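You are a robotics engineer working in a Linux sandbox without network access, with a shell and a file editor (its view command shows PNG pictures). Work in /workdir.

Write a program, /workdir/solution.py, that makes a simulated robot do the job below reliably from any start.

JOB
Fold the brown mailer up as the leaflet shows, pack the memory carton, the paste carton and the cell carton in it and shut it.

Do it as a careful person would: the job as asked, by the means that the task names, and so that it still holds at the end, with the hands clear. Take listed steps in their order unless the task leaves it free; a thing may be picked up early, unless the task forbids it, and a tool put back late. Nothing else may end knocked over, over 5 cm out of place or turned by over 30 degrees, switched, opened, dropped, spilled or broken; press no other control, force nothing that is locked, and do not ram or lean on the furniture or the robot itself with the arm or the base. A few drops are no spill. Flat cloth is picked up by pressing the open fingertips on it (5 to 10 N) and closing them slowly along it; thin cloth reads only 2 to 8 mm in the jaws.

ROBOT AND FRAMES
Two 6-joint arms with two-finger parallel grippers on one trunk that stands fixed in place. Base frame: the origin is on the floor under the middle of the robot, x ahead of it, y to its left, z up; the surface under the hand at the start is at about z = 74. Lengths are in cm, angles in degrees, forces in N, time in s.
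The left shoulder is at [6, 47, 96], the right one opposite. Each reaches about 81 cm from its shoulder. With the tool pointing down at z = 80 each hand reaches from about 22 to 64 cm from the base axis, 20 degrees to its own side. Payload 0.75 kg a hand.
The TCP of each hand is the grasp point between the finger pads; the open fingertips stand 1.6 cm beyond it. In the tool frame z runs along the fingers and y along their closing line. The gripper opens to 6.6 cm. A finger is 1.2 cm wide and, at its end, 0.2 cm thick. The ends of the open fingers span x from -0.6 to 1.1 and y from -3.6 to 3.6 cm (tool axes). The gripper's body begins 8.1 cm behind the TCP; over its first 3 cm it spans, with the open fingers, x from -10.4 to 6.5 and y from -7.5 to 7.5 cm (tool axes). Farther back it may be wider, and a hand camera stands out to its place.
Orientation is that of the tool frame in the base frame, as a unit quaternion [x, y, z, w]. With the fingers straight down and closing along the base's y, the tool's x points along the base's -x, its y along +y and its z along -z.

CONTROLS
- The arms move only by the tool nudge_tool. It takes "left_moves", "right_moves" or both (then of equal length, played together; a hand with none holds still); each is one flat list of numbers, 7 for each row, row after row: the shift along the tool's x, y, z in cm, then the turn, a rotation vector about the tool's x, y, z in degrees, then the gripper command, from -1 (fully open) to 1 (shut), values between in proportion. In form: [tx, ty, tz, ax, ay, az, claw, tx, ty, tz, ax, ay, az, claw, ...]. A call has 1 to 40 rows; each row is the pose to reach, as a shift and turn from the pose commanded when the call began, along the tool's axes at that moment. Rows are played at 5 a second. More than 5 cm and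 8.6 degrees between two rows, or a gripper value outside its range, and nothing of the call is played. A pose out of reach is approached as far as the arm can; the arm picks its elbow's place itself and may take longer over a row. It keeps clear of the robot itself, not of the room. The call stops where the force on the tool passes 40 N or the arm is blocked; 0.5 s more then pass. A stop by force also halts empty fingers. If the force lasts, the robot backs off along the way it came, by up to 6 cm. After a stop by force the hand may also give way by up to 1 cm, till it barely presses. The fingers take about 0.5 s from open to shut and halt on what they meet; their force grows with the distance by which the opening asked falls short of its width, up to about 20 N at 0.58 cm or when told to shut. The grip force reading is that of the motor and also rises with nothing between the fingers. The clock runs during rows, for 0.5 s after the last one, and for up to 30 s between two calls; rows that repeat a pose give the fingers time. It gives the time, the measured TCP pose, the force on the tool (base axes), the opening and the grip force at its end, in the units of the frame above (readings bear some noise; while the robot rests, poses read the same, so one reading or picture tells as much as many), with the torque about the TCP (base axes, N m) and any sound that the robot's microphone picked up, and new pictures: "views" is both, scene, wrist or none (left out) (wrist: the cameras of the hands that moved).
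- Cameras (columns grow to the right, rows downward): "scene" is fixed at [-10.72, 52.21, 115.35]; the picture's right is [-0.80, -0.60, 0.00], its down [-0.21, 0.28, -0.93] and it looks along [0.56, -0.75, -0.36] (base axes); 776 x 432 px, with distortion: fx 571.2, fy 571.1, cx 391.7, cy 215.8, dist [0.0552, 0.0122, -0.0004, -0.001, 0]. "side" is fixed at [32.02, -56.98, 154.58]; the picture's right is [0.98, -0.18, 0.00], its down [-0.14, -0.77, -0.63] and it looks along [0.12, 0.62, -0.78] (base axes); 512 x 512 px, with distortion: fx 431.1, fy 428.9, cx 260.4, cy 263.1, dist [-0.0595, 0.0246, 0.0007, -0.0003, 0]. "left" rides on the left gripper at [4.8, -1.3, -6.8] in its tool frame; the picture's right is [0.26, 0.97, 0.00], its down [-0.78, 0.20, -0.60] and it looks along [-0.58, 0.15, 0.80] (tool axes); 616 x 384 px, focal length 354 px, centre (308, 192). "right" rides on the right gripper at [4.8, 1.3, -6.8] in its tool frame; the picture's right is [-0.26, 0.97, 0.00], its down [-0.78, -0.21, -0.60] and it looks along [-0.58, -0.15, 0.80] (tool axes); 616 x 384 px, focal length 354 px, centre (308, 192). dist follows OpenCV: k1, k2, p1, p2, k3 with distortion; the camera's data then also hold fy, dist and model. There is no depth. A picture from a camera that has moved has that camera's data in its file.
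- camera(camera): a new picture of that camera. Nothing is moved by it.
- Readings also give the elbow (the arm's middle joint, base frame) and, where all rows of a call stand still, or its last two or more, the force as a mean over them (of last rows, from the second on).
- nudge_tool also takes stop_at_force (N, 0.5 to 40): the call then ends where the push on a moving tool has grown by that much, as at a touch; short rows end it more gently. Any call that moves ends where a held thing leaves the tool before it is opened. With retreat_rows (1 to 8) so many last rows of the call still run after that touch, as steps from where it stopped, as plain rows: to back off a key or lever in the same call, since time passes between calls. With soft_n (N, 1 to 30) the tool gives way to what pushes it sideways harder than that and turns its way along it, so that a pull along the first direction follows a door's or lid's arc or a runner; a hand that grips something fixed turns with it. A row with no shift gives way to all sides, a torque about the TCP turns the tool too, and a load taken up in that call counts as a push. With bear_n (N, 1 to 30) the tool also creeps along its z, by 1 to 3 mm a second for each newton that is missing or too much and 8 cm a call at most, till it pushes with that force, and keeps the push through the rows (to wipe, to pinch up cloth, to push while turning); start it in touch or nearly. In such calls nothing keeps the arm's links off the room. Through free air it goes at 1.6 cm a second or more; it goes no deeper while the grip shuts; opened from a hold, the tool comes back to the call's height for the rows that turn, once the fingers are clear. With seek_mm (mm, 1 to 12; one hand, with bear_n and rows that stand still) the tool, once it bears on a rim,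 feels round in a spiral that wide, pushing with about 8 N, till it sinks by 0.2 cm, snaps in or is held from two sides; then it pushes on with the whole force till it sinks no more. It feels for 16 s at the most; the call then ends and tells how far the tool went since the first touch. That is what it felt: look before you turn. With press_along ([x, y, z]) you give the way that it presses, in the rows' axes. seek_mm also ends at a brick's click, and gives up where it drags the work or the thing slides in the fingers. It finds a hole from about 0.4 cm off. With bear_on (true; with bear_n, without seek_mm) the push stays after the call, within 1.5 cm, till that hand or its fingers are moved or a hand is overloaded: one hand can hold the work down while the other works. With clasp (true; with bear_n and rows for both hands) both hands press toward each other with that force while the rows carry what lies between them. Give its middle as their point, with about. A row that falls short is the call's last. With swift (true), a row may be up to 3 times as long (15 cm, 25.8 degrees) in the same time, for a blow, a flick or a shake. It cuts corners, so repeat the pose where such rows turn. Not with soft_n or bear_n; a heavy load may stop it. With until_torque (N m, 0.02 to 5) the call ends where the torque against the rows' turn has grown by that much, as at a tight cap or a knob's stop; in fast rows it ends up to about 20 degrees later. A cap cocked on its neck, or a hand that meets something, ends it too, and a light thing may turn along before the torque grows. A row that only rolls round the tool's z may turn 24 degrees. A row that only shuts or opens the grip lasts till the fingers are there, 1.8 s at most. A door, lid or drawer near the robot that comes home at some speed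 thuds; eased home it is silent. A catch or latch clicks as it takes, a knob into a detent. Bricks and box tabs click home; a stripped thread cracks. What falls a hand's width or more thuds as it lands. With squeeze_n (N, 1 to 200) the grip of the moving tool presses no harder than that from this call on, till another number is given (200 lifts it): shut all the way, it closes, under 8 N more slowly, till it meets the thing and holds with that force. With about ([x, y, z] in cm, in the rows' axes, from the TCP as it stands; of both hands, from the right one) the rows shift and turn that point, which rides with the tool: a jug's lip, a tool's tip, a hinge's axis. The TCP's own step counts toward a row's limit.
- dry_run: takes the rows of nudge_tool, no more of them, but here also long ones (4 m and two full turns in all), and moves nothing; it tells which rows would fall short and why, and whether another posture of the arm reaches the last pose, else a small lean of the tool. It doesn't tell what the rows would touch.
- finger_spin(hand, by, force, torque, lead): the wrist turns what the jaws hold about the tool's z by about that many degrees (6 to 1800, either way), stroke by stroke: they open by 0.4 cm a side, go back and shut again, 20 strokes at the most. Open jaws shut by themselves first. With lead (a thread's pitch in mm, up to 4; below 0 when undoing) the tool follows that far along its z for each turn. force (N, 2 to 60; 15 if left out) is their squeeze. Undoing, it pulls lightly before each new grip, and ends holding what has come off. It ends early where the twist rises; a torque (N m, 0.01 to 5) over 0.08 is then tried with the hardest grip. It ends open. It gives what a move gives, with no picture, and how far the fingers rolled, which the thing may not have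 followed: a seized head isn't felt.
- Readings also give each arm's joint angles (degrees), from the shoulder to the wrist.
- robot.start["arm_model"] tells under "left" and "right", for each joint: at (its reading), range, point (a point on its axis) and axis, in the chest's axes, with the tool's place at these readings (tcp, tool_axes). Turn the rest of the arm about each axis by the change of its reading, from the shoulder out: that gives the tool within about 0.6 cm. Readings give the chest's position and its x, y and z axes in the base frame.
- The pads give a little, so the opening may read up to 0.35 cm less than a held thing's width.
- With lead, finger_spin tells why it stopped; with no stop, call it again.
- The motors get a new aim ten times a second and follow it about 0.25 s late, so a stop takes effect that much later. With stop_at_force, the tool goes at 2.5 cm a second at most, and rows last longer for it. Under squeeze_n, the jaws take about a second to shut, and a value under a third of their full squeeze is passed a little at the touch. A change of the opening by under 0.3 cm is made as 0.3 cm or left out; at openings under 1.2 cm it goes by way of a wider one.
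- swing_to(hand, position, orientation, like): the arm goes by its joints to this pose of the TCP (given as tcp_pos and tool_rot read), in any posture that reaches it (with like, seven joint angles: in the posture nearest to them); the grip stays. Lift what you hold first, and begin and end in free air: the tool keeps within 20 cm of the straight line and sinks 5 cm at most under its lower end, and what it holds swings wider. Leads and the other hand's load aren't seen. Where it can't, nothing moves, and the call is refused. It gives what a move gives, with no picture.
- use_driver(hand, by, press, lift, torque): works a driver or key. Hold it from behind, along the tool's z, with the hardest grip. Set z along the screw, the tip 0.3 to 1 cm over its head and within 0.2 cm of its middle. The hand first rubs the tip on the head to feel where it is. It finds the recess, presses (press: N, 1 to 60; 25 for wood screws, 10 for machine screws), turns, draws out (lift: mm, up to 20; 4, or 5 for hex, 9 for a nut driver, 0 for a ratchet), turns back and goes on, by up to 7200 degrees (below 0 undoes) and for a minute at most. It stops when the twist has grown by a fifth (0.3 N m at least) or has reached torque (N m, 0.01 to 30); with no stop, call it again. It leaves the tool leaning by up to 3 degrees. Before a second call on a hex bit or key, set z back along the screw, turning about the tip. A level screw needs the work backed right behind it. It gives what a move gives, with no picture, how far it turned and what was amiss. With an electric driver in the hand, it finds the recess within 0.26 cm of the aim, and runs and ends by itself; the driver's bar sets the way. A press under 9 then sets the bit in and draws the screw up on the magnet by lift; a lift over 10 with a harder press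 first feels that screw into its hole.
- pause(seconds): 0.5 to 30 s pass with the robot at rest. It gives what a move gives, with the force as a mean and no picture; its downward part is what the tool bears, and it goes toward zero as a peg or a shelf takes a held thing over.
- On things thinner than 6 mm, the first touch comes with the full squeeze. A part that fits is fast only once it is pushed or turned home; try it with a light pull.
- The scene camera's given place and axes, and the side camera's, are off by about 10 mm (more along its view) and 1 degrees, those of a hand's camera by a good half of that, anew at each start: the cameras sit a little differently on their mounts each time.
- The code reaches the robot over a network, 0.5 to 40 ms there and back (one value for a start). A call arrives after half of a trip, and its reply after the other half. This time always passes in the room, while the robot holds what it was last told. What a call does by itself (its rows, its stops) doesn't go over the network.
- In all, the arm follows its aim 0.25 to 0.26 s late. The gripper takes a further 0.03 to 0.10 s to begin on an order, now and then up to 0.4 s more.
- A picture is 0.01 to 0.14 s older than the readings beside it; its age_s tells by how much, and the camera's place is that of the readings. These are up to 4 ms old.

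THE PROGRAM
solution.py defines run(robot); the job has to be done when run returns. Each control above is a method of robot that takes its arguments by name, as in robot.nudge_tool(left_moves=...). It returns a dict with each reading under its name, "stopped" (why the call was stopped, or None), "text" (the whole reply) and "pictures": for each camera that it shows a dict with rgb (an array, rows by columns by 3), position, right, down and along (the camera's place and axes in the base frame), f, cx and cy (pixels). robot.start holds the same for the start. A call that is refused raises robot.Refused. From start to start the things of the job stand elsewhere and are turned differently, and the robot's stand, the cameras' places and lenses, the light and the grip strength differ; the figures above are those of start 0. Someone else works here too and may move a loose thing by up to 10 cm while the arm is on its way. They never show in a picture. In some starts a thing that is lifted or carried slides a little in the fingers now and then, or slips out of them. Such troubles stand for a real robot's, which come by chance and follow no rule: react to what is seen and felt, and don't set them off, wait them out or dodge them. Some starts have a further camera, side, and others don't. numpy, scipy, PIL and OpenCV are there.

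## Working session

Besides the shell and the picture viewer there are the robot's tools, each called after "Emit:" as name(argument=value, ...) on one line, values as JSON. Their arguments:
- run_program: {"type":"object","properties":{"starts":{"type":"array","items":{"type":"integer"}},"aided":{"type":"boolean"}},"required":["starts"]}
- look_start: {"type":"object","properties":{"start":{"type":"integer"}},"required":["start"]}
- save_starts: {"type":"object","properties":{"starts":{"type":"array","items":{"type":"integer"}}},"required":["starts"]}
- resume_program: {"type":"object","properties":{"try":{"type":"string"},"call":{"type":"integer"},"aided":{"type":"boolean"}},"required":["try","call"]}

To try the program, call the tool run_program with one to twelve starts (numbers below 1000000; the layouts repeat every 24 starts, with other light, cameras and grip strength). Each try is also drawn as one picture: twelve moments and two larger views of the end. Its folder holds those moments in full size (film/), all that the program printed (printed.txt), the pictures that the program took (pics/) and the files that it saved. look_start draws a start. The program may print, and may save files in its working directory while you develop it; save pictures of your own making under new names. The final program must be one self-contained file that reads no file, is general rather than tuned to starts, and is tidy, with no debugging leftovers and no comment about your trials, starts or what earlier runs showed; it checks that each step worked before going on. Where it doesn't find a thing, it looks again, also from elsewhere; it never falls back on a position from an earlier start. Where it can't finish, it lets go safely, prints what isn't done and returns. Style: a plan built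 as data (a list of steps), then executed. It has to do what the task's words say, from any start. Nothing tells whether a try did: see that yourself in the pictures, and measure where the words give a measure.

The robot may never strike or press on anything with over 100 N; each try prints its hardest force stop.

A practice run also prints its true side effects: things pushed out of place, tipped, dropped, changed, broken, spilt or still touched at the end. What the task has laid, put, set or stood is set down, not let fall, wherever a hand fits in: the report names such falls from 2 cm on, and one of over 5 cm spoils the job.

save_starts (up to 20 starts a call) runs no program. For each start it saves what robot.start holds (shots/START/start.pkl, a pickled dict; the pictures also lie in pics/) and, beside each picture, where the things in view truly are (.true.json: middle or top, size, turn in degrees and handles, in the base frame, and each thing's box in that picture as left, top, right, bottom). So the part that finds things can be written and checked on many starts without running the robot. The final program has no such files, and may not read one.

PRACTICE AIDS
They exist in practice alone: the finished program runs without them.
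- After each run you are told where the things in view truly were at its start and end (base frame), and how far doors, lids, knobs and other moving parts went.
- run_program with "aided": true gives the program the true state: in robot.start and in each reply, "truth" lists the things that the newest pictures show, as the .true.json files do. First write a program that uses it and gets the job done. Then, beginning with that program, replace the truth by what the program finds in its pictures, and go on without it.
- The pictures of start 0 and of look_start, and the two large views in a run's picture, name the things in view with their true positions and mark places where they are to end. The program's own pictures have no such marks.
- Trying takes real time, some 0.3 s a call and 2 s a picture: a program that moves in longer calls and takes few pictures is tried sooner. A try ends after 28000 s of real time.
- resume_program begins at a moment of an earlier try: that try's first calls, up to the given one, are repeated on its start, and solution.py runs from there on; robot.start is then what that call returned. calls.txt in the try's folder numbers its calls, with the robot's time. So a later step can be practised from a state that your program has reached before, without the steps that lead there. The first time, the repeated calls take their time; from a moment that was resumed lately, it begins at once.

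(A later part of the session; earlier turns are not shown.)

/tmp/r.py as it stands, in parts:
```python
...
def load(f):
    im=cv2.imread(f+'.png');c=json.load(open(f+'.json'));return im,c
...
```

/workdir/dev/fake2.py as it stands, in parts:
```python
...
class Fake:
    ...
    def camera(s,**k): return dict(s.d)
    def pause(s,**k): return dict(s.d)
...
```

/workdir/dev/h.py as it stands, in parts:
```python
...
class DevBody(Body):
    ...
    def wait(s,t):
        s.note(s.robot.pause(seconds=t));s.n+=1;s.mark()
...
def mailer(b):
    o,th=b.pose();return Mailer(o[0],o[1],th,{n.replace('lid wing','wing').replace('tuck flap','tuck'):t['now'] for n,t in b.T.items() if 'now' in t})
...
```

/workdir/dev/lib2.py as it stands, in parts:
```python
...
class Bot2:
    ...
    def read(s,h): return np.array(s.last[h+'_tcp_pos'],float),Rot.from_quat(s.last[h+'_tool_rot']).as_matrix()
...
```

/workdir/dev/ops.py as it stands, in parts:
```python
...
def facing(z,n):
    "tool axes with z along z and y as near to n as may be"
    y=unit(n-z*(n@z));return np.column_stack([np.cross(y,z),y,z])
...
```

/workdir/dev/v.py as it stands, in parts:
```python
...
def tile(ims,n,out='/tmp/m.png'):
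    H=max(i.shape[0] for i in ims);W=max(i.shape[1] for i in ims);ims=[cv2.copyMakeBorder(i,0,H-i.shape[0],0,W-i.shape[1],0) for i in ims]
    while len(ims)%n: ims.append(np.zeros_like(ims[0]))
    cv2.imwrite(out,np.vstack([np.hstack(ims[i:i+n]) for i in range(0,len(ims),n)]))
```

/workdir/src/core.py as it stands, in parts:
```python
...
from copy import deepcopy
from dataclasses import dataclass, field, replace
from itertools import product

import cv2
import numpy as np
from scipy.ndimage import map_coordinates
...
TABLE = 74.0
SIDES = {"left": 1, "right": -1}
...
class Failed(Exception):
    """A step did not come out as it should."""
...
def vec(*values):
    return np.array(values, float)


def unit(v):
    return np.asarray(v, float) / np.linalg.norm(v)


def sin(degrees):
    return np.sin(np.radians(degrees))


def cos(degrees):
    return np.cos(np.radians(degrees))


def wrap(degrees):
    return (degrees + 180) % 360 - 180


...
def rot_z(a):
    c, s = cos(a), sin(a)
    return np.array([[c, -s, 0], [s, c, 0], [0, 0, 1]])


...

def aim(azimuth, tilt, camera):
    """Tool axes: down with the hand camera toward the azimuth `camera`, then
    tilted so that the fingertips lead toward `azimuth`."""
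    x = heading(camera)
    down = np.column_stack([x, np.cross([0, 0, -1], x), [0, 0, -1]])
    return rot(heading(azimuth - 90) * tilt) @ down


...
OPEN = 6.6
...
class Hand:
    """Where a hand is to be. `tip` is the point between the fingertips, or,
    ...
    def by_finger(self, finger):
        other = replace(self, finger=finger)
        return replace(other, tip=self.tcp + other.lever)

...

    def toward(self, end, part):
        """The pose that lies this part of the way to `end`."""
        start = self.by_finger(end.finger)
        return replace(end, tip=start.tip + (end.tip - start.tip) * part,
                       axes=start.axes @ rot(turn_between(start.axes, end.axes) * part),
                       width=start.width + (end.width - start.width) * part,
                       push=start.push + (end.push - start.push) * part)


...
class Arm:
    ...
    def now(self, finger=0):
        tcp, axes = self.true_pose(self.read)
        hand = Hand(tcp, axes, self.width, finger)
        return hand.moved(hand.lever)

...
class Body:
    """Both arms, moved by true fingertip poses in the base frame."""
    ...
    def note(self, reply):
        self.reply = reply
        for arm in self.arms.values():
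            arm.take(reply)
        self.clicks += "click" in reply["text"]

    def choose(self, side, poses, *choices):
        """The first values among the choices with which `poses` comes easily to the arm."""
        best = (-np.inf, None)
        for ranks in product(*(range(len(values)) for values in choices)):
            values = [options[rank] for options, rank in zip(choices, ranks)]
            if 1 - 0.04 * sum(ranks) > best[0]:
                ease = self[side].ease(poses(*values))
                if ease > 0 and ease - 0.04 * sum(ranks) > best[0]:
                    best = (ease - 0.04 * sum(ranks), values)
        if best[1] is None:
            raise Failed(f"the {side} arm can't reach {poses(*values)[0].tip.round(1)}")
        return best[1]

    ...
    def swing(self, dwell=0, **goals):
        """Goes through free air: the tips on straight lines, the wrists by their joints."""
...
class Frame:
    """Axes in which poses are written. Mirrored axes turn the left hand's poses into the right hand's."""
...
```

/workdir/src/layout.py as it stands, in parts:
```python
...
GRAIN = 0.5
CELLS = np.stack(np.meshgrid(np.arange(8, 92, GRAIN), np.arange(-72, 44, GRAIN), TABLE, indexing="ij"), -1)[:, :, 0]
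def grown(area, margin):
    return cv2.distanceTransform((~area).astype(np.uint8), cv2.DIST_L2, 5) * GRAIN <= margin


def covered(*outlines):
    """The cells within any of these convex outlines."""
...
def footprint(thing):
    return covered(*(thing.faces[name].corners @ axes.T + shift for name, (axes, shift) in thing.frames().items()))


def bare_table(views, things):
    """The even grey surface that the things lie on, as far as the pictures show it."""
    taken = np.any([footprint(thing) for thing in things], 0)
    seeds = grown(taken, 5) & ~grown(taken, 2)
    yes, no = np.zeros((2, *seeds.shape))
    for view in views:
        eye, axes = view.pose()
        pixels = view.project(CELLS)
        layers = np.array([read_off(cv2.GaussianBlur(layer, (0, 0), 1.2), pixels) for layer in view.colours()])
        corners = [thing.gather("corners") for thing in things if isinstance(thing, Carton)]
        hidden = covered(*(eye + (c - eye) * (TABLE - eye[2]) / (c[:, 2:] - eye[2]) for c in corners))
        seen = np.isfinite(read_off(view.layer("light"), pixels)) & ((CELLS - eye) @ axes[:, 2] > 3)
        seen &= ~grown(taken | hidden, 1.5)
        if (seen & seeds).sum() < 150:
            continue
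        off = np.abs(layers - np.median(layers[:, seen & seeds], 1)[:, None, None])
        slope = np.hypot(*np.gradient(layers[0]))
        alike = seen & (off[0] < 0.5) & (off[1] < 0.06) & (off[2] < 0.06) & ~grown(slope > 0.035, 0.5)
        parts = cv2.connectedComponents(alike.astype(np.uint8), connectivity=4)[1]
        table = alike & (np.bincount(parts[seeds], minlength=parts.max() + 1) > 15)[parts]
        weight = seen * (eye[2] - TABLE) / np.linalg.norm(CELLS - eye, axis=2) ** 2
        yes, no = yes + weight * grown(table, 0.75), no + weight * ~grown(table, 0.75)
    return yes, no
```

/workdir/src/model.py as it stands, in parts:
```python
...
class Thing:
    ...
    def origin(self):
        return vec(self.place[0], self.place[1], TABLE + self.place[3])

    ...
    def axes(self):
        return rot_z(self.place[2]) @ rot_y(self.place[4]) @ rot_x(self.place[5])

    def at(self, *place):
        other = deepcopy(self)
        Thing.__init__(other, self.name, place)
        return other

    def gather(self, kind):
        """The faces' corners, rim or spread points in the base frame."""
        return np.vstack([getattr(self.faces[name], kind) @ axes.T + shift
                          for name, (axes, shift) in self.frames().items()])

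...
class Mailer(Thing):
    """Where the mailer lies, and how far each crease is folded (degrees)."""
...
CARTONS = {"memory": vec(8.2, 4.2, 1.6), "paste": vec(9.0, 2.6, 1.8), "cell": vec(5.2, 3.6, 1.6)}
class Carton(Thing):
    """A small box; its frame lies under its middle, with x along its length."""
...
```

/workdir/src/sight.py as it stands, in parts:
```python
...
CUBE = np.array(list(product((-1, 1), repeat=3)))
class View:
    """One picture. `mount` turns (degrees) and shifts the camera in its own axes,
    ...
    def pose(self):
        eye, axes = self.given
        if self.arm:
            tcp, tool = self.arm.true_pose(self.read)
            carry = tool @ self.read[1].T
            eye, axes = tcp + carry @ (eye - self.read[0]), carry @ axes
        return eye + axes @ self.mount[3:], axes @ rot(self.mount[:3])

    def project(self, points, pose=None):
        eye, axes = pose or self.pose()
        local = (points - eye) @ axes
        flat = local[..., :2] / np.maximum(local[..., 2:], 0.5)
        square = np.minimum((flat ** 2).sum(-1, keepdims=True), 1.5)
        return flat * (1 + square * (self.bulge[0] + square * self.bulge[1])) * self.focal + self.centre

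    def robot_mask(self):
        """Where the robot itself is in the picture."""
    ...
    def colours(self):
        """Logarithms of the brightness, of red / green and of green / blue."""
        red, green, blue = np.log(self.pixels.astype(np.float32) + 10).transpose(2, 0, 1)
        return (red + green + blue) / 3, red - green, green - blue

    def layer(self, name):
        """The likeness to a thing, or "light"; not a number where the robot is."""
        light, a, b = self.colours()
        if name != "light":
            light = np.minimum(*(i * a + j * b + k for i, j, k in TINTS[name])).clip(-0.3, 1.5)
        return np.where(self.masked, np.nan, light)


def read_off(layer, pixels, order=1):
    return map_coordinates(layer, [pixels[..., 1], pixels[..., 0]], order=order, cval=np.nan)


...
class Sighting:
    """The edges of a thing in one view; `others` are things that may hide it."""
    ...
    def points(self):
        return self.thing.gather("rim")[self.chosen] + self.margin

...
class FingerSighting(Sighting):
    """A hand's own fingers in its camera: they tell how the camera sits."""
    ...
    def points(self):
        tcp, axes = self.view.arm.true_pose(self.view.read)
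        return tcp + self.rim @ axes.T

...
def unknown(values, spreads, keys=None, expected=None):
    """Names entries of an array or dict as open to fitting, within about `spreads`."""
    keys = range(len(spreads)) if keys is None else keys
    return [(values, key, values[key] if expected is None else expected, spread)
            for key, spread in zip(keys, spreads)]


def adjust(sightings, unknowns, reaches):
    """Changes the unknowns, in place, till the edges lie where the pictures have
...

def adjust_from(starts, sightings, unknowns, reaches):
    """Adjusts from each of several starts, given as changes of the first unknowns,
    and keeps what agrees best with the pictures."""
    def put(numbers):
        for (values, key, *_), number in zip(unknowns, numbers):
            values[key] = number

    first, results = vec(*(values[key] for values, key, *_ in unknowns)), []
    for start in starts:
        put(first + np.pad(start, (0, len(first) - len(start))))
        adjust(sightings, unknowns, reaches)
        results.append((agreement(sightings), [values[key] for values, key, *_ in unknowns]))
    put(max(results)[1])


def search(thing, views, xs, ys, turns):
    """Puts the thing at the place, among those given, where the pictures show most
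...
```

```bash
cd /workdir && cat > /tmp/t2.py <<'E'
exec(open('/workdir/dev/v.py').read())
D=pickle.load(open('/tmp/D.pkl','rb'));ims=[]
for s,(B,V,T) in D.items():
    th=[B.mailer,*B.cartons.values()];yes,no=bare_table(V,th)
    im=np.zeros((*yes.shape,3),np.uint8);f=yes/(yes+no+1e-9);im[...,1]=255*f;im[...,2]=200*(1-f)*(yes+no>0)
    for t in th: im[footprint(t)]=(255,200,0)
    im=im[::-1,::-1].copy();cv2.putText(im,str(s),(3,16),0,.6,(255,255,255),2);ims.append(im)
tile(ims,7)
E
time python3 /tmp/t2.py
```

```text
real	0m5.129s
user	0m4.673s
sys	0m0.618s
```

View /tmp/m.png

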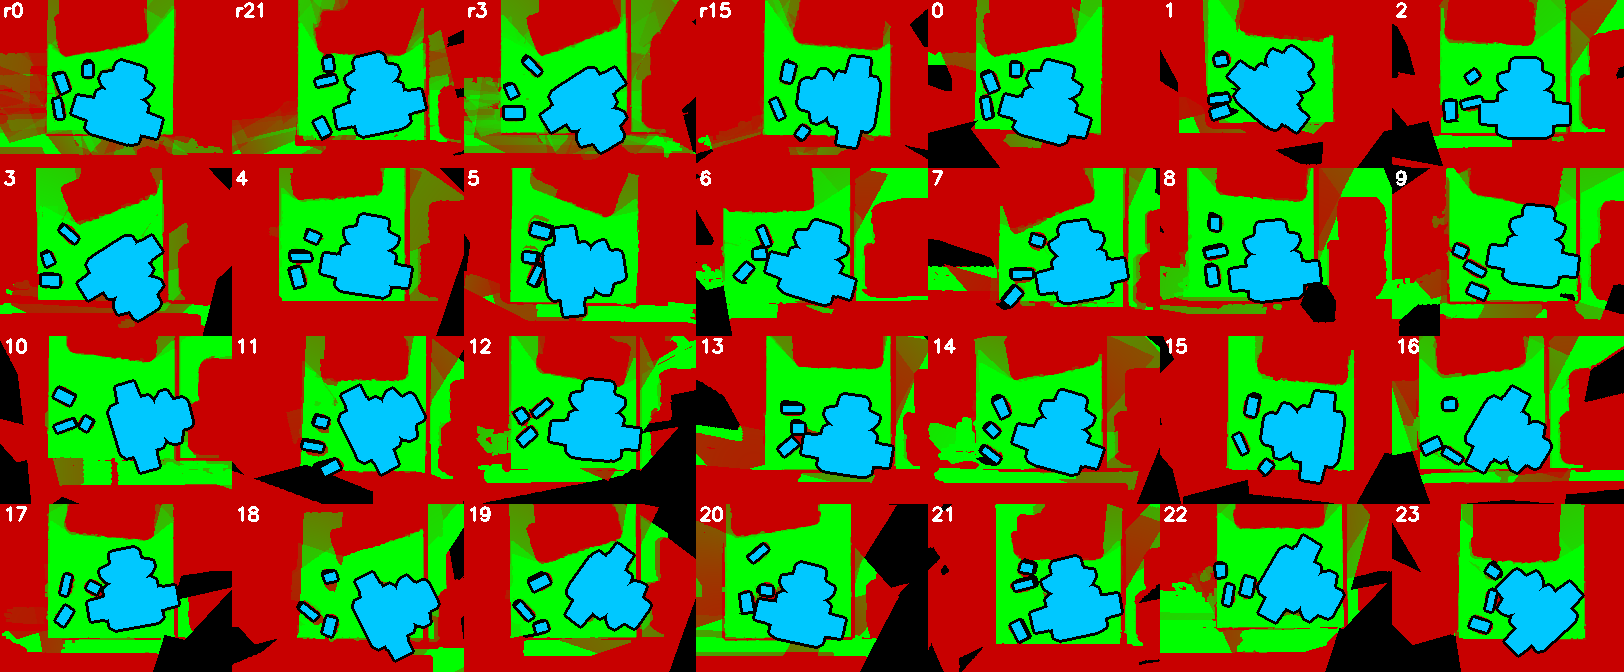

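```bash
cd /workdir && python3 - <<'E'
s=open('/workdir/src/layout.py').read()
i=s.index('def bare_table(')
s=s[:i]+'''def bare_table(views, mailer, cartons):
    """The even surface that the things lie on, as far as the pictures show it free of others."""
    tops = [carton.gather("corners") for carton in cartons]
    taken = footprint(mailer) | covered(*tops)
    seeds = covered(np.vstack([*tops, mailer.origin])) | grown(taken, 5) & (CELLS[..., 0] > mailer.origin[0])
    even, total = np.zeros((2, *seeds.shape))
    for view in views:
        (eye, axes), pixels = view.pose(), view.project(CELLS)
        layers = np.array([read_off(cv2.GaussianBlur(layer, (0, 0), 1.2), pixels) for layer in view.colours()])
        hidden = covered(*(eye + (top - eye) * (TABLE - eye[2]) / (top[:, 2:] - eye[2]) for top in tops))
        seen = np.isfinite(read_off(view.layer("light"), pixels)) & ((CELLS - eye) @ axes[:, 2] > 3)
        seen &= ~grown(taken | hidden, 1.8)
        if (seen & seeds).sum() > 100:
            layers = (layers - np.median(layers[:, seen & seeds], 1)[:, None, None]) * vec(1, 2, 2)[:, None, None]
            edge = np.linalg.norm(np.hypot(*np.gradient(layers, axis=(1, 2))), axis=0) > 0.035
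            alike = (np.abs(layers[0]) < 0.5) & (np.hypot(*layers[1:]) < 0.16) & ~grown(edge, 0.5)
            weight = seen * (eye[2] - TABLE) / np.linalg.norm(CELLS - eye, axis=2) ** 3
            even, total = even + weight * alike, total + weight
    even = ~grown(even <= 0.7 * total, 0.5)
    parts = cv2.connectedComponents(even.astype(np.uint8), connectivity=4)[1]
    table = grown(even & (np.bincount(parts[seeds], minlength=parts.max() + 1) > 30)[parts], 1.2)
    return table | grown(taken, 3.5) & covered(CELLS[table])
'''
open('/workdir/src/layout.py','w').write(s)
E
cat > /tmp/t2.py <<'E'
exec(open('/workdir/dev/v.py').read())
D=pickle.load(open('/tmp/D.pkl','rb'));ims=[]
for s,(B,V,T) in D.items():
    th=[B.mailer,*B.cartons.values()];f=bare_table(V,th[0],th[1:])
    im=np.zeros((*f.shape,3),np.uint8);im[...,1]=160*f
    for t in th: im[footprint(t),2]=255
    im=im[::-1,::-1].copy();cv2.putText(im,str(s),(3,16),0,.6,(255,255,255),2);ims.append(im)
tile(ims,7)
E
python3 /tmp/t2.py
```

```text
(no output)
```

View /tmp/m.png

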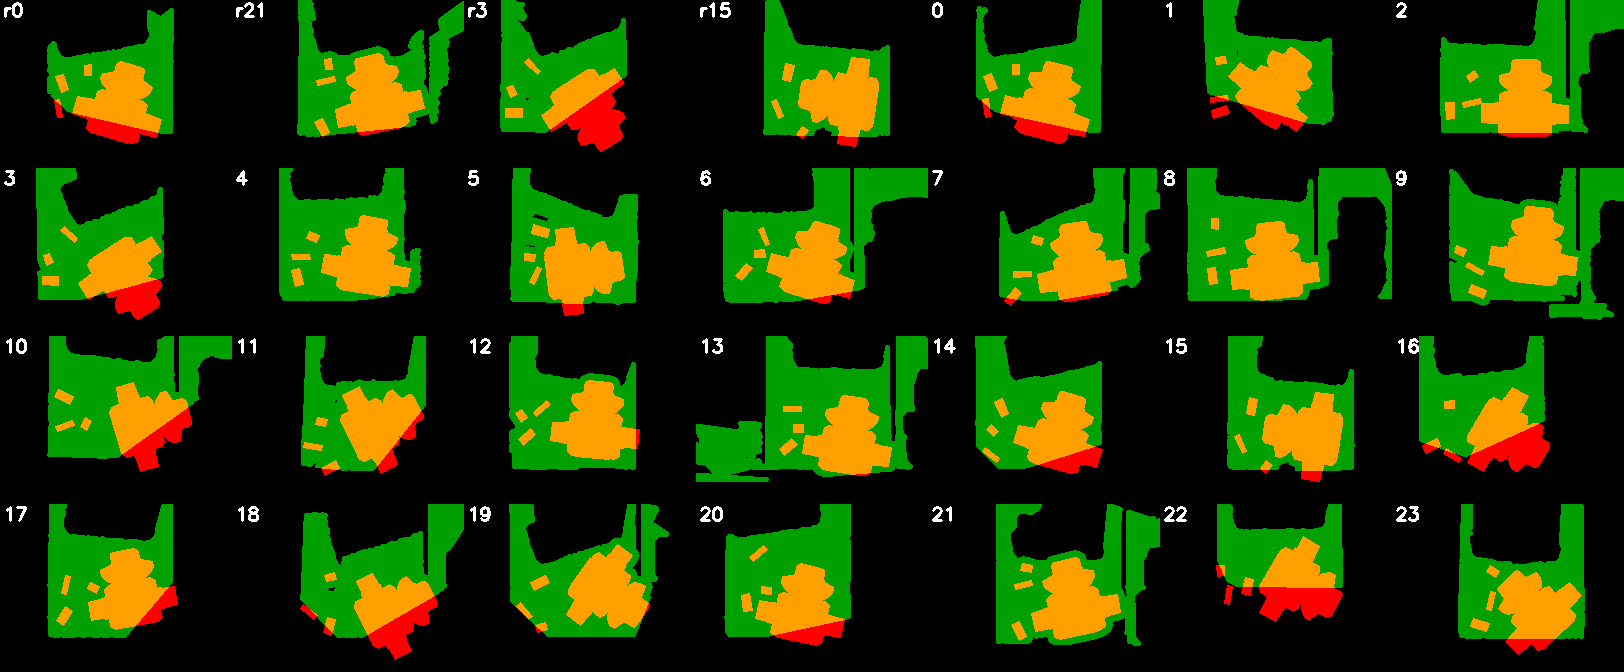

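```bash
cd /workdir && python3 - <<'E'
s=open('/workdir/src/layout.py').read()
s=s.replace('''    table = grown(even & (np.bincount(parts[seeds], minlength=parts.max() + 1) > 30)[parts], 1.2)
    return table | grown(taken, 3.5) & covered(CELLS[table])
''','''    known = CELLS[even & (np.bincount(parts[seeds], minlength=parts.max() + 1) > 30)[parts] | covered(*tops)]
    within = ((CELLS >= known.min(0)) & (CELLS <= known.max(0))).all(2)
    return grown(even & within, 1.2) | grown(taken, 3) & within
''')
open('/workdir/src/layout.py','w').write(s)
E
python3 /tmp/t2.py; for r in 043 044 049 050 052 056 057 059 061; do echo "== $r"; sed -n '/^def job/,$p' runs/${r}_start20/solution.py; done
```

```text
== 043
def job(b):
    steer(b,(42,-12,0));b.cam('right')
    scoop2(b,'right','right back ear',8,4.55,10);scoop2(b,'right','right front ear',-8,4.55)
    F=here(b);R=aim(-80,40,10);b.swing(left=F((-1.5,1,6),R));hold(b,'left',F,(-1.5,1),R,14)
    earlift(b,'right','right back ear','back wall',8.2,25);earlift(b,'right','right front ear','front wall',-8.2,-25);b.cam('scene')
== 044
def job(b):
    b.resume('043_start20');park(b,'right')
    F=here(b);R=aim(-80,45,10);b.swing(left=F((-1.5,1,6),R));hold(b,'left',F,(-1.5,1),R,14)
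    earlift(b,'right','right back ear','back wall',8.2,25,15);earlift(b,'right','right front ear','front wall',-8.2,-25,18);b.cam('scene')
== 049
def job(b):
    b.resume('044_start20',42);unhold(b,'left',5)
    F=here(b);R=aim(-90,43,180);b.swing(left=F((1,13.5,5),R));hold(b,'left',F,(1,13.5),R,18)
    backsweep(b);park(b,'right');frontsweep(b,y=5);park(b,'right');unhold(b,'left',14);floorhold(b,'left')
    earfold(b,'right',1,135);earfold(b,'right',-1,130);b.cam('scene')
== 050
def job(b):
    b.resume('049_start20',46)
    backsweep(b,139);park(b,'right');frontsweep(b,y=5);b.move(right=b['right'].goal.raised(4).moved(vec(0,-8,0)));wallpinch(b,'right');unhold(b,'left',9)
    earfold(b,'left',1);earfold(b,'left',-1);b.move(left=b['left'].goal.raised(8));park(b,'left');unpinch(b,'right');park(b,'right');wallpinch(b,'left')
    earfold(b,'right',-1);earfold(b,'right',1);upright(b,'right')
== 052
def job(b):
    b.resume('049_start20',46)
    backsweep(b);park(b,'right');frontsweep(b,y=5);b.move(right=b['right'].goal.raised(4).moved(vec(0,-8,0)));wallpinch(b,'right');unhold(b,'left',9)
    earfold(b,'left',1);earfold(b,'left',-1);b.move(left=b['left'].goal.raised(8));park(b,'left');unpinch(b,'right');park(b,'right');wallpinch(b,'left')
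    earfold(b,'right',-1);earfold(b,'right',1);upright(b,'right');edgelift(b,'right');roll(b,'right')
== 056
def job(b):
    b.resume('055_start20',152)
    park(b,'right');unpinch(b,'left');park(b,'left');b.cam('left');wallpinch(b,'right');edgelift(b,'left',top=74);roll(b,'left');seat(b,'left');toppress(b,'left',(10,))
    park(b,'left');unpinch(b,'right');park(b,'right');look(b,'end','left','right','scene')
== 057
def job(b):
    b.resume('056_start20',177)
    finish(b,'left');seat(b,'left');toppress(b,'left',(10,))
    park(b,'left');unpinch(b,'right');park(b,'right');look(b,'end','left','right','scene')
== 059
def job(b):
    b.resume('057_start20',200)
    wallpinch(b,'left');wingfold(b,'right');park(b,'right');unpinch(b,'left');park(b,'left')
    wallpinch(b,'right');wingfold(b,'left');park(b,'left');unpinch(b,'right');b.cam('scene')
    tuckfold(b,'right',top=96,back=-3);shut(b,'right');park(b,'right');look(b,'end','left','right','scene')
== 061
def job(b):
    b.resume('060_start20',252);h='right';F=here(b,-1);cam=90;u=6.5;g=b[h].goal
    print((F.M.T@g.axes).round(2),lidpose(F,76,90,25).axes.round(2))
    b.move(step=1.2,squeeze=200,**{h:[lidpose(F,75,cam,25,w=g.width+.8,u=u,f=4),lidpose(F,76,cam,8,w=6.6,u=u,f=5)]});look(b,'open','scene')
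    b.move(step=1.2,**{h:[lidpose(F,80,cam,8,w=6.6,u=u,f=7),lidpose(F,90,cam,8,w=6.6,u=u,f=12)]},dwell=5);b.say('pressed',h);look(b,'shut','scene');b.wait(10)
    b.move(**{h:[lidpose(F,90,cam,8,w=6.6,u=u,z=z) for z in(0,1,6)]});look(b,'off','scene',h)
    park(b,'right');b.wait(30);look(b,'end','left','right','scene')
```

```bash
cd /workdir && for r in 043 044 052 057 059 061; do echo "== $r"; cut -c1-170 runs/${r}_start20/printed.txt | sed 's/ |[lr] .*//' ; done
```

```text
== 043
#4 steer M42.2,-11.6,-0.1,-2,t0 
#5 up M42.1,-11.6,0.0,-2,t0 
#11 scoop w0=5.1 M41.9,-11.9,0.0,-3,t0 RBE=15
#13 rest M42.2,-11.4,0.0,-2,t0 RBE=15
#18 scoop w0=4.75 M42.4,-11.3,0.0,-2,t0 RBE=15 RFE=46
#20 rest M42.5,-11.0,0.0,-2,t0 RBE=15 RFE=19
FAILED out of reach
#21 fail M42.5,-11.0,0.0,-2,t0 RBE=15 RFE=19
== 044
#27 under M42.5,-10.9,-0.1,-2,t0 RBE=29 RFE=19
#29 pinch M42.5,-10.9,-0.1,-2,t0 RBE=48 RFE=19
#30 lifted M42.4,-10.9,-0.1,-3,t0 BW=64 RBE=49 RFE=19
#33 rest M42.4,-10.9,-0.1,-3,t0 BW=26 RBE=26 RFE=19
#36 under M42.4,-10.9,-0.1,-3,t0 BW=26 RBE=26 RFE=37
#38 pinch M42.4,-10.9,-0.1,-3,t0 BW=26 RBE=26 RFE=51
#39 lifted M42.6,-10.7,-0.1,-1,t0 BW=26 FW=65 RBE=26 RFE=49
#42 rest M42.4,-10.8,-0.1,-3,t0 BW=26 FW=30 RBE=26 RFE=25
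== 052
#52 over M42.3,-10.8,-0.1,-3,t0 BW=35 FW=30 LBE=-23 L=9 RBE=-24 RFE=24
#55 rest M42.3,-10.8,-0.1,-3,t0 BW=35 FW=30 LBE=-10 L=9 RBE=-3 RFE=24
#61 over M42.4,-10.8,-0.1,-3,t0 BW=86 FW=141 LBE=-10 LFE=-9 LWT=2 RBE=-3 RFE=-11
#63 rest M42.4,-10.8,-0.1,-3,t0 BW=86 FW=83 LBE=-10 LWT=2 RBE=-3
#69 wallpinch M42.3,-10.7,-0.1,-3,t0 BW=86 FW=87 LBE=-10 LWT=2 RBE=-3
#74 over M42.3,-10.8,-0.1,-2,t0 BW=70 FW=88 LBE=126 RBE=-3
#76 rest M42.3,-10.8,0.0,-2,t0 BW=70 FW=88 LBE=71 RBE=-3
#80 over M42.3,-10.8,0.0,-2,t0 BW=70 FW=88 LBE=71 LFE=151 RBE=-3
#82 rest M42.3,-10.8,0.0,-2,t0 BW=70 FW=88 LBE=71 LFE=86 RBE=-3
#91 wallpinch M42.6,-10.6,0.0,-2,t0 BW=70 FW=87 LBE=71 LFE=86 RBE=-3
#95 over M42.6,-10.6,0.0,-2,t0 BW=70 FW=87 LBE=71 LFE=86 RBE=-3 RFE=156
#97 rest M42.6,-10.6,0.0,-2,t0 BW=70 FW=87 LBE=71 LFE=86 RBE=-3 RFE=89
#101 over M42.9,-10.1,-0.1,0,t0 BW=69 FW=88 LBE=71 LFE=86 RBE=126 RFE=89
#103 rest M42.9,-10.1,0.0,0,t0 BW=69 FW=88 LBE=71 LFE=86 RBE=71 RFE=89
#107 pushed M42.8,-10.2,0.1,-1,t2 BW=93 FW=91 LBE=71 LFE=86 RBE=71 RFE=89
#109 upright M42.8,-10.2,0.0,-1,t0 BW=87 FW=88 LBE=71 LFE=86 RBE=71 RFE=89
#115 top M42.8,-10.1,-0.1,-1,t0 BW=76 FW=89 LBE=71 LFE=86 RBE=86 RFE=89 RIW=7 ROW=78 RWT=8
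#118 rest M42.8,-10.1,0.0,-1,t0 BW=76 FW=89 LBE=71 LFE=86 RBE=71 RFE=89 ROW=37
#122 up M42.8,-10.1,0.0,-1,t0 BW=73 FW=89 LBE=71 LFE=86 RBE=90 RFE=90 RIW=9 ROW=90 RWT=11
#125 level M42.8,-10.1,-0.1,-1,t0 BW=73 FW=89 LBE=71 LFE=86 RBE=88 RFE=89 RIW=36 ROW=86 RWT=72
#127 225 M42.8,-10.1,-0.1,-1,t0 BW=74 FW=89 LBE=71 LFE=86 RBE=89 RFE=89 RIW=81 ROW=88 RWT=63
#129 265 M42.8,-10.1,-0.1,-1,t0 BW=74 FW=88 LBE=71 LFE=86 RBE=89 RFE=89 RIW=111 ROW=90 RWT=59
#132 squeezed M42.8,-10.1,-0.1,-1,t0 BW=74 FW=88 LBE=71 LFE=86 RBE=90 RFE=90 RIW=122 ROW=90 RWT=58
#135 rest M42.7,-10.2,0.0,-2,t0 BW=74 FW=89 LBE=71 LFE=86 RBE=80 RFE=89 RIW=68 ROW=64 RWT=38
== 057
#180 jam M42.8,-10.6,-0.1,-1,t0 BW=88 FW=89 LBE=90 LFE=90 LIW=111 LOW=90 LWT=69 RBE=89 RFE=89 RIW=85 ROW=90 RWT=94
#182 lifted M42.4,-10.1,-0.1,1,t0 BW=88 FW=89 LBE=90 LFE=90 LIW=111 LOW=90 LWT=69 RBE=89 RFE=89 RIW=85 ROW=90 RWT=94
#184 level M42.4,-10.1,-0.1,1,t0 BW=88 FW=89 LBE=90 LFE=90 LIW=110 LOW=90 LWT=70 RBE=89 RFE=89 RIW=85 ROW=90 RWT=94
#186 slid M42.4,-10.1,-0.1,1,t0 BW=88 FW=89 LBE=89 LFE=90 LIW=96 LOW=90 LWT=84 RBE=89 RFE=89 RIW=85 ROW=90 RWT=94
#187  M42.4,-10.1,-0.1,1,t0 BW=88 FW=89 LBE=89 LFE=90 LIW=96 LOW=90 LWT=84 L=-6 RBE=89 RFE=89 RIW=85 ROW=90 RWT=94 heard: click
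#189 let go M42.4,-10.1,0.0,1,t0 BW=89 FW=89 LBE=89 LFE=89 LIW=96 LOW=90 LWT=83 RBE=89 RFE=89 RIW=85 ROW=90 RWT=94
#192 top 10 M42.4,-10.1,-0.1,1,t0 BW=89 FW=89 LBE=90 LFE=90 LIW=96 LOW=90 LWT=83 L=-2 RBE=89 RFE=89 RIW=85 ROW=90 RWT=94
#194 off M42.4,-10.1,0.0,1,t0 BW=89 FW=89 LBE=89 LFE=89 LIW=96 LOW=90 LWT=83 RBE=89 RFE=89 RIW=85 ROW=90 RWT=94
#200 end M42.5,-10.2,-0.1,0,t0 BW=89 FW=89 LBE=89 LFE=89 LIW=96 LOW=90 LWT=83 RBE=89 RFE=89 RIW=85 ROW=90 RWT=94
== 059
#205 wallpinch M42.5,-10.1,0.1,0,t1 BW=89 FW=89 LBE=89 LFE=89 LIW=96 LOW=90 LWT=83 RBE=89 RFE=89 RIW=85 ROW=90 RWT=94
#211 wing M42.4,-10.0,-0.1,0,t0 L=-6 RLW=172
#213 rest M42.4,-10.0,0.0,0,t0 L=-2 RLW=102
#221 wallpinch M42.4,-10.5,0.0,1,t1 RLW=104
#227 wing M42.4,-10.5,-0.1,1,t0 LLW=172 L=-6
#229 rest M42.4,-10.5,0.0,1,t0 LLW=102 L=-2
#239 tuck M42.4,-10.0,0.3,1,t4 L=9 RLW=102 TF=94
#242 rest M42.2,-10.0,-0.1,1,t0 L=1 TF=55
#246 corner M42.3,-9.9,0.0,1,t0 L=3 TF=112
#248 20 M42.3,-9.6,0.0,2,t0 BW=91 L=22 RIW=87 RWT=92
#250 40 M42.2,-9.7,-0.1,1,t0 L=41
#253 65 M42.8,-9.7,-0.1,1,t0 L=57 TF=102
#254 pressed M41.4,-9.8,-0.1,2,t0 FW=91 L=87 TF=39
#255 shut M41.4,-9.8,-0.1,2,t0 
#259 off M41.4,-9.8,-0.1,2,t0 L=54 TF=53
#263 end M41.4,-9.8,-0.1,2,t0 
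== 061
[[ 0.  -0.8  0.6]
 [ 1.   0.  -0. ]
 [-0.  -0.6 -0.8]] [[ 0.  -0.9  0.4]
 [-1.  -0.  -0. ]
 [ 0.  -0.4 -0.9]]
#254 open M42.3,-10.0,-0.1,0,t0 BW=91 FW=90 LBE=90 LFE=89 LIW=97 LLW=102 LOW=90 LWT=83 L=81 RBE=89 RFE=89 RIW=87 RLW=102 ROW=90 RWT=92 TF=98
#255 pressed M42.0,-10.2,-0.1,-1,t0 L=92 TF=88
#256 shut M42.0,-10.2,-0.1,-1,t0 
#260 off M42.2,-10.1,-0.1,-1,t0 
#265 end M42.2,-10.1,-0.1,-1,t0 
```

```bash
cd /workdir && python3 - <<'E'
s=open('/workdir/src/core.py').read()
s=s.replace('''from dataclasses import dataclass, field, replace
from itertools import product
''','''from dataclasses import dataclass, field, replace
from functools import partial
from itertools import product
from typing import Callable
''')
s=s.replace('''    def choose(self, side''','''    def wait(self, seconds):
        self.note(self.robot.pause(seconds=seconds))

    def choose(self, side''')
s=s.replace('''    def toward(self, end, part):''','''    def pushing(self, force):
        """The same pose, bearing down with this force."""
        return replace(self, push=vec(0, 0, -force))

    def opened(self, width):
        return replace(self.by_finger(0), width=width, shut=False, push=np.zeros(3))

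    def toward(self, end, part):''')
s=s.replace('''def aim(azimuth''','''def facing(along, closing):
    """Tool axes with the fingers `along`, closing as nearly along `closing` as may be."""
    y = unit(closing - along * (closing @ along))
    return np.column_stack([np.cross(y, along), y, along])


def aim(azimuth''')
open('/workdir/src/core.py','w').write(s)
E
cat > src/bench.py <<'E'


# ---------------------------------------------------------------- the bench

# Where the mailer's floor lies best for both arms.
WORK = vec(42, -10, 0)

# Poses of a left hand about that place: its tip and its aim.
SURVEY = (((-2, 23, 24), (0, 5, 180)), ((-5, 25, 24), (180, 20, 180)), ((-2, 17, 15), (-90, 28, 180)),
          ((-4, 15, 14), (-100, 36, 150)), ((-2, 21, 19), (-90, 10, 90)), ((4, 21, 22), (-80, 25, 25)))
STAND_BY = ((-4, 21, 18), (-95, 27, 140))


def frame_at(place, side):
    """Axes on the table, mirrored so that y points to that hand's side."""
    return Frame(vec(*place[:2], TABLE), rot_z(place[2]) * (1, SIDES[side], 1))


class Bench:
    """What is known of the things on the table, and the means to look at them."""

    def __init__(self, robot):
        self.body = Body(robot)
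        self.mounts = {name: np.zeros(6) for name in robot.start["pictures"]}
        self.mailer = Mailer(WORK)
        self.cartons = {name: Carton(name, WORK) for name in CARTONS}
        self.table = self.flat_place = self.holder = None
        self.gauges, self.blanks, self.packed = [], [], set()

    @property
    def folds(self):
        return self.mailer.folds

    def frame(self, side):
        return frame_at(self.mailer.place, side)

    def view(self, name):
        reply = self.body.robot.camera(camera=name)
        return View(name, reply["pictures"][name], self.body, self.mounts[name])

    def stand_by(self, *sides):
        """Takes hands to where they are out of the way and see their side of the mailer."""
        tip, angles = STAND_BY
        self.body.swing(dwell=3, **{side: frame_at(WORK, side)(tip, aim(*angles), OPEN) for side in sides})

    def survey(self):
        """Pictures of the table from the fixed cameras and from several places with each hand."""
        views = []
        for tip, angles in SURVEY:
            self.body.swing(dwell=3, **{side: frame_at(WORK, side)(tip, aim(*angles), OPEN) for side in SIDES})
            views += [self.view(name) for name in (SIDES if views else self.mounts)]
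        self.stand_by(*SIDES)
        return views + [self.view(side) for side in SIDES]

    def find_mounts(self, views):
        """Learns from the fingers in the pictures how each hand's camera sits."""
        self.gauges, self.blanks = [], []
        for side in SIDES:
            fingers = [FingerSighting(view) for view in views if view.arm is self.body[side]][1:4]
            unknowns = unknown(self.mounts[side], (0.5, 0.5, 0.8, 0.5, 0.5, 0.5), (3, 4, 5, 0, 1, 2), 0)
            adjust_from(0.6 * CUBE, fingers, unknowns, (1, 1, 0.6, 0.4, 0.25, 0.15, 0.1, 0.1))
            self.gauges += fingers
        for view in views:
            view.masked = view.robot_mask()

    def calibrate(self, views, reaches):
        """Fits the arms' and cameras' errors to pictures of the flat blank. True if all then agree."""
        blanks = self.blanks + [self.mailer.at(*self.mailer.place[:3])]
        sightings = [Sighting(view, blanks[-1], self.cartons.values()) for view in views]
        unknowns = [entry for blank in blanks for entry in unknown(blank.place, (9, 9, 20))]
        for name, mount in self.mounts.items():
            unknowns += unknown(mount, (0.5,) * 5 + (0.8,) if name in SIDES else (1,) * 5 + (1.5,), expected=0)
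        for arm in self.body.arms.values():
            unknowns += unknown(arm.offset, (0.7, 0.7, 0.7, 3, 3, 3), expected=0)
            unknowns += unknown(arm.shift, (0.7, 0.7, 0.2), expected=0)
        adjust(self.gauges + sightings, unknowns, reaches)
        for arm in self.body.arms.values():
            arm.goal = arm.now()
        self.mailer.place[:] = blanks[-1].place
        sound = sum(share([sighting]) < 0.5 for sighting in sightings) < 3
        if sound:
            self.gauges, self.blanks = self.gauges + sightings, blanks
        return sound

    def find_carton(self, name, views, centre=WORK, span=50):
        """Seeks a carton within `span` of a place. True if its edges are there."""
        carton, steps = self.cartons[name], np.arange(-span, span, 1.5)
        xs, ys = centre[0] + steps, centre[1] + steps
        search(carton, views, xs[(xs > 18) & (xs < 80)], ys, np.arange(0, 180, 22.5))
        return self.fit_carton(name, views, (0, 45, 90, 135))

    def fit_carton(self, name, views, turns=(0,), spreads=(40, 3, 3), reaches=(2, 1.5, 1, 0.7, 0.5, 0.3)):
        carton = self.cartons[name]
        others = [self.mailer] + [other for other in self.cartons.values() if other is not carton]
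        sightings = [Sighting(view, carton, others) for view in views]
        adjust_from(np.c_[list(turns)], sightings, unknown(carton.place, spreads, (2, 0, 1, 3, 4, 5)), reaches)
        return share(sightings) > 0.5

    def look_at_carton(self, name, side):
        """Brings a carton's place up to date, and looks about for it where it has gone."""
        before, views = self.cartons[name].place.copy(), [self.view(side)]
        if self.fit_carton(name, views):
            return
        views += [self.view(camera) for camera in self.mounts if camera != side]
        if not (self.find_carton(name, views, before, 15) or self.find_carton(name, self.survey())):
            self.cartons[name].place[:] = before
            raise Failed(f"the {name} carton isn't in sight")

    def inspect(self, *creases, cameras=None):
        """Brings the mailer's place and folds up to date; the creases named may lie anywhere."""
        sightings = [Sighting(self.view(name), self.mailer, self.cartons.values()) for name in cameras or self.mounts]
        self.track(sightings, creases)

    def track(self, sightings, creases):
        adjust(sightings, unknown(self.mailer.place, (3, 3, 10)), (3, 2, 1.5, 1, 0.6, 0.4))
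        if share(sightings) < 0.5:
            raise Failed("the mailer isn't where it should be")
E
python3 - <<'E'
s=open('/workdir/src/sight.py').read()
s=s.replace('''def adjust_from(''','''def share(sightings):
    """Which part of the outline that should be in sight is there in the pictures."""
    votes = np.concatenate([sighting.votes()[sighting.outer & np.isfinite(sighting.strength)]
                            for sighting in sightings])
    return (np.sum(votes > -0.3) + 2) / (len(votes) + 6)


def adjust_from(''')
open('/workdir/src/sight.py','w').write(s)
E
cat >> src/layout.py <<'E'


def look_up(area, points):
    index = np.rint((points[..., :2] - CELLS[0, 0, :2]) / GRAIN).astype(int).clip(0, np.array(area.shape) - 1)
    return area[index[..., 0], index[..., 1]]


def laid_out(points, places):
    """Points of a thing's own frame, for each of many places (x, y, turn) of the thing."""
    c, s = cos(places[..., 2:3]), sin(places[..., 2:3])
    return np.stack([places[..., :1] + c * points[:, 0] - s * points[:, 1],
                     places[..., 1:2] + s * points[:, 0] + c * points[:, 1]], -1)


def outline(thing):
    return thing.at(0, 0, 0).gather("corners")


def hindrance(bench, *things):
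    """How deep each cell lies in something that the blank must not run into.
    Over the table's near edge and over its left one it may hang."""
    cells = CELLS[bench.table]
    beside = (CELLS[..., 0] < cells[:, 0].min() + 3) | (CELLS[..., 1] > cells[:, 1].max() - 3)
    free = (bench.table | beside | footprint(bench.blanks[0])) & (CELLS[..., 0] > 14)
    for thing in things:
        free &= ~footprint(thing)
    return cv2.distanceTransform(grown(~free, 1.5).astype(np.uint8), cv2.DIST_L2, 5) * GRAIN


def flat_place(bench):
    """As near to the work place as there is room for the flat blank."""
    places = WORK - np.outer(np.arange(0, 9, 0.5), (1, 0, 0))
    depth = look_up(hindrance(bench), laid_out(outline(bench.mailer), places)).max(1)
    return places[np.argmin(depth + 0.01 * np.arange(len(places)))]


def steering_poses(side, start, end, both, lean):
    """Fingertips that rest on the blank and go with it from one place to another."""
    spot = vec(1.5, 0, 0) + rot_z(-(start[2] + end[2]) / 2)[:, 1] * 11 * SIDES[side] if both else vec(4, 0, 0)
    tips = laid_out(spot[None], np.linspace(start, end, 6))[:, 0]
    return [Hand(vec(*tip, TABLE + 0.35), aim(-75 * SIDES[side], lean, 180)) for tip in tips]


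def next_stage(bench, start, goal, depth):
    """A short move of the blank toward its goal that runs into nothing and that
    the hands can make. Turning it takes both hands; shifting it, one."""
    way = vec(*goal[:2] - start[:2], wrap(goal[2] - start[2]))
    shifts = [way[:2] * min(1, 15 / np.linalg.norm(way[:2])), *product(np.arange(-12, 13, 2), repeat=2)]
    moves = np.array([(*shift, way[2].clip(-limit, limit)) for shift in shifts for limit in (0, 15, 30, 50)])
    passed = start + moves * np.linspace(0.2, 1, 5)[:, None, None]
    cost = np.hypot(*(way - moves)[:, :2].T) + 0.4 * np.abs(way - moves)[:, 2]
    cost += 8 * look_up(depth, laid_out(outline(bench.mailer), passed)).max(2).mean(0)
    for move in moves[np.argsort(cost, kind="stable")]:
        for sides in (SIDES, ["right"], ["left"])[:1 if move[2] else 3]:
            poses = {side: partial(steering_poses, side, start, start + move, len(sides) > 1) for side in sides}
            try:
                return start + move, {side: poses[side](*bench.body.choose(side, poses[side], (33, 45)))
                                      for side in sides}
            except Failed:
                continue
    raise Failed("the blank is out of reach")


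def near(place, goal, slack=1.0):
    return np.hypot(*place[:2] - goal[:2]) < 1.3 * slack and abs(wrap(place[2] - goal[2])) < 4 * slack


def work_area(bench):
    """The cells that the blank passes over on its way and that the hands need for folding it."""
    route, depth = [bench.mailer.place[:3]], hindrance(bench)
    while len(route) < 9 and not near(route[-1], bench.flat_place):
        route.append(next_stage(bench, route[-1], bench.flat_place, depth)[0])
    places = [place for a, b in zip(route, route[1:] + [bench.flat_place])
              for place in np.linspace(a, b - (0, 0, b[2] - a[2] - wrap(b[2] - a[2])), 8)]
    blank = grown(np.any([footprint(bench.mailer.at(*place)) for place in places], 0), 1.5)
    hands = [np.vstack([vec(*place[:2], TABLE) + CUBE * size for place in (bench.flat_place, WORK)])
             for size in ((10, 29, 0), (13.5, 9, 0))]
    return blank | covered(*hands)


def free_places(carton, area, turns):
    """Places at which the carton lies wholly within the area."""
    places = np.array([(*cell[:2], turn) for cell in CELLS[::2, ::2][area[::2, ::2]] for turn in turns]).reshape(-1, 3)
    return places[look_up(area, laid_out(carton.at(0, 0, 0).gather("rim")[::4], places)).all(1)]
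E
cat > /tmp/t2.py <<'E'
exec(open('/workdir/dev/v.py').read())
D=pickle.load(open('/tmp/D.pkl','rb'));ims=[]
for s,(B,V,T) in D.items():
    if s in(0,3,15,21): continue
    t0=time.time();th=[B.mailer,*B.cartons.values()];B.table=bare_table(V,th[0],th[1:]);B.flat_place=flat_place(B)
    route=[B.mailer.place[:3]];depth=hindrance(B);o=''
    while len(route)<9 and not near(route[-1],B.flat_place):
        p,h=next_stage(B,route[-1],B.flat_place,depth);route.append(p);o+=f' {len(h)}:{p.round().astype(int).tolist()}'+('!%.1f'%d if (d:=look_up(depth,laid_out(outline(B.mailer),np.linspace(route[-2],p,6)[1:])).max())>.6 else '')
    w=work_area(B);print(s,B.flat_place[0],o.replace(', ',','),round(time.time()-t0,1))
    im=np.zeros((*w.shape,3),np.uint8);im[...,1]=160*B.table;im[w,0]=255
    for t in th[1:]+[B.mailer.at(*B.flat_place)]: im[footprint(t),2]=255
    im=im[::-1,::-1].copy();cv2.putText(im,str(s),(3,16),0,.6,(255,255,255),2);ims.append(im)
tile(ims,6)
E
python3 /tmp/t2.py
```

```text
r0 37.0  2:[37,-10,0] 0.5
r21 35.5  1:[36,-15,12]!1.0 2:[34,-9,0] 2:[36,-10,0] 0.7
r3 35.5  2:[38,-4,263]!1.0 2:[38,-10,313] 2:[36,-10,360]!1.1 0.5
r15 40.5  1:[41,-20,81] 2:[40,-10,31] 2:[40,-10,1] 0.8
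1 39.0  2:[39,-12,0] 2:[39,-10,0] 0.2
2 40.5  2:[40,-10,0] 0.2
4 42.0  2:[42,-10,0] 0.2
5 42.0  2:[42,-10,-34]!1.0 2:[42,-10,0]!1.4 0.2
6 35.0  2:[35,-10,0] 0.2
7 33.5  1:[35,-19,10] 2:[31,-9,0] 2:[31,-11,0] 2:[31,-11,0] 2:[31,-11,0] 2:[31,-11,0] 2:[31,-11,0] 2:[31,-11,0] 0.6
8 42.0  2:[42,-10,0] 0.2
9 42.0  1:[42,-12,-7] 2:[42,-10,0] 0.2
10 42.0  1:[42,-10,-74] 2:[42,-10,-24] 2:[42,-10,0] 0.6
11 39.5  1:[40,-11,-64]!0.7 2:[40,-13,-14]!1.5 2:[40,-10,0]!1.5 0.6
12 42.0  2:[40,-10,0]!1.1 2:[42,-10,0] 0.2
13 42.0  1:[39,-18,-8] 2:[41,-14,0] 2:[41,-16,0] 2:[41,-14,0] 2:[41,-16,0] 2:[41,-14,0] 2:[41,-16,0] 2:[41,-14,0] 0.6
14 42.0  2:[42,-10,0] 0.2
16 33.5  2:[39,1,289]!2.9 2:[33,-9,339] 2:[34,-10,360] 0.3
17 42.0  2:[42,-10,0]!1.8 0.2
18 36.0  1:[39,-20,-64]!1.5 2:[33,-10,-14]!1.8 2:[36,-10,0]!1.4 0.8
19 36.0  1:[39,-12,234] 2:[39,-10,284] 2:[36,-10,334] 2:[36,-10,360] 0.5
20 42.0  2:[42,-10,0] 0.2
22 42.0  1:[42,-9,240] 2:[42,-10,290] 2:[42,-10,340] 2:[42,-10,360] 0.6
23 33.5  1:[34,-17,43] 2:[34,-10,0] 0.4layout:97: RuntimeWarning: divide by zero encountered in scalar divide
```

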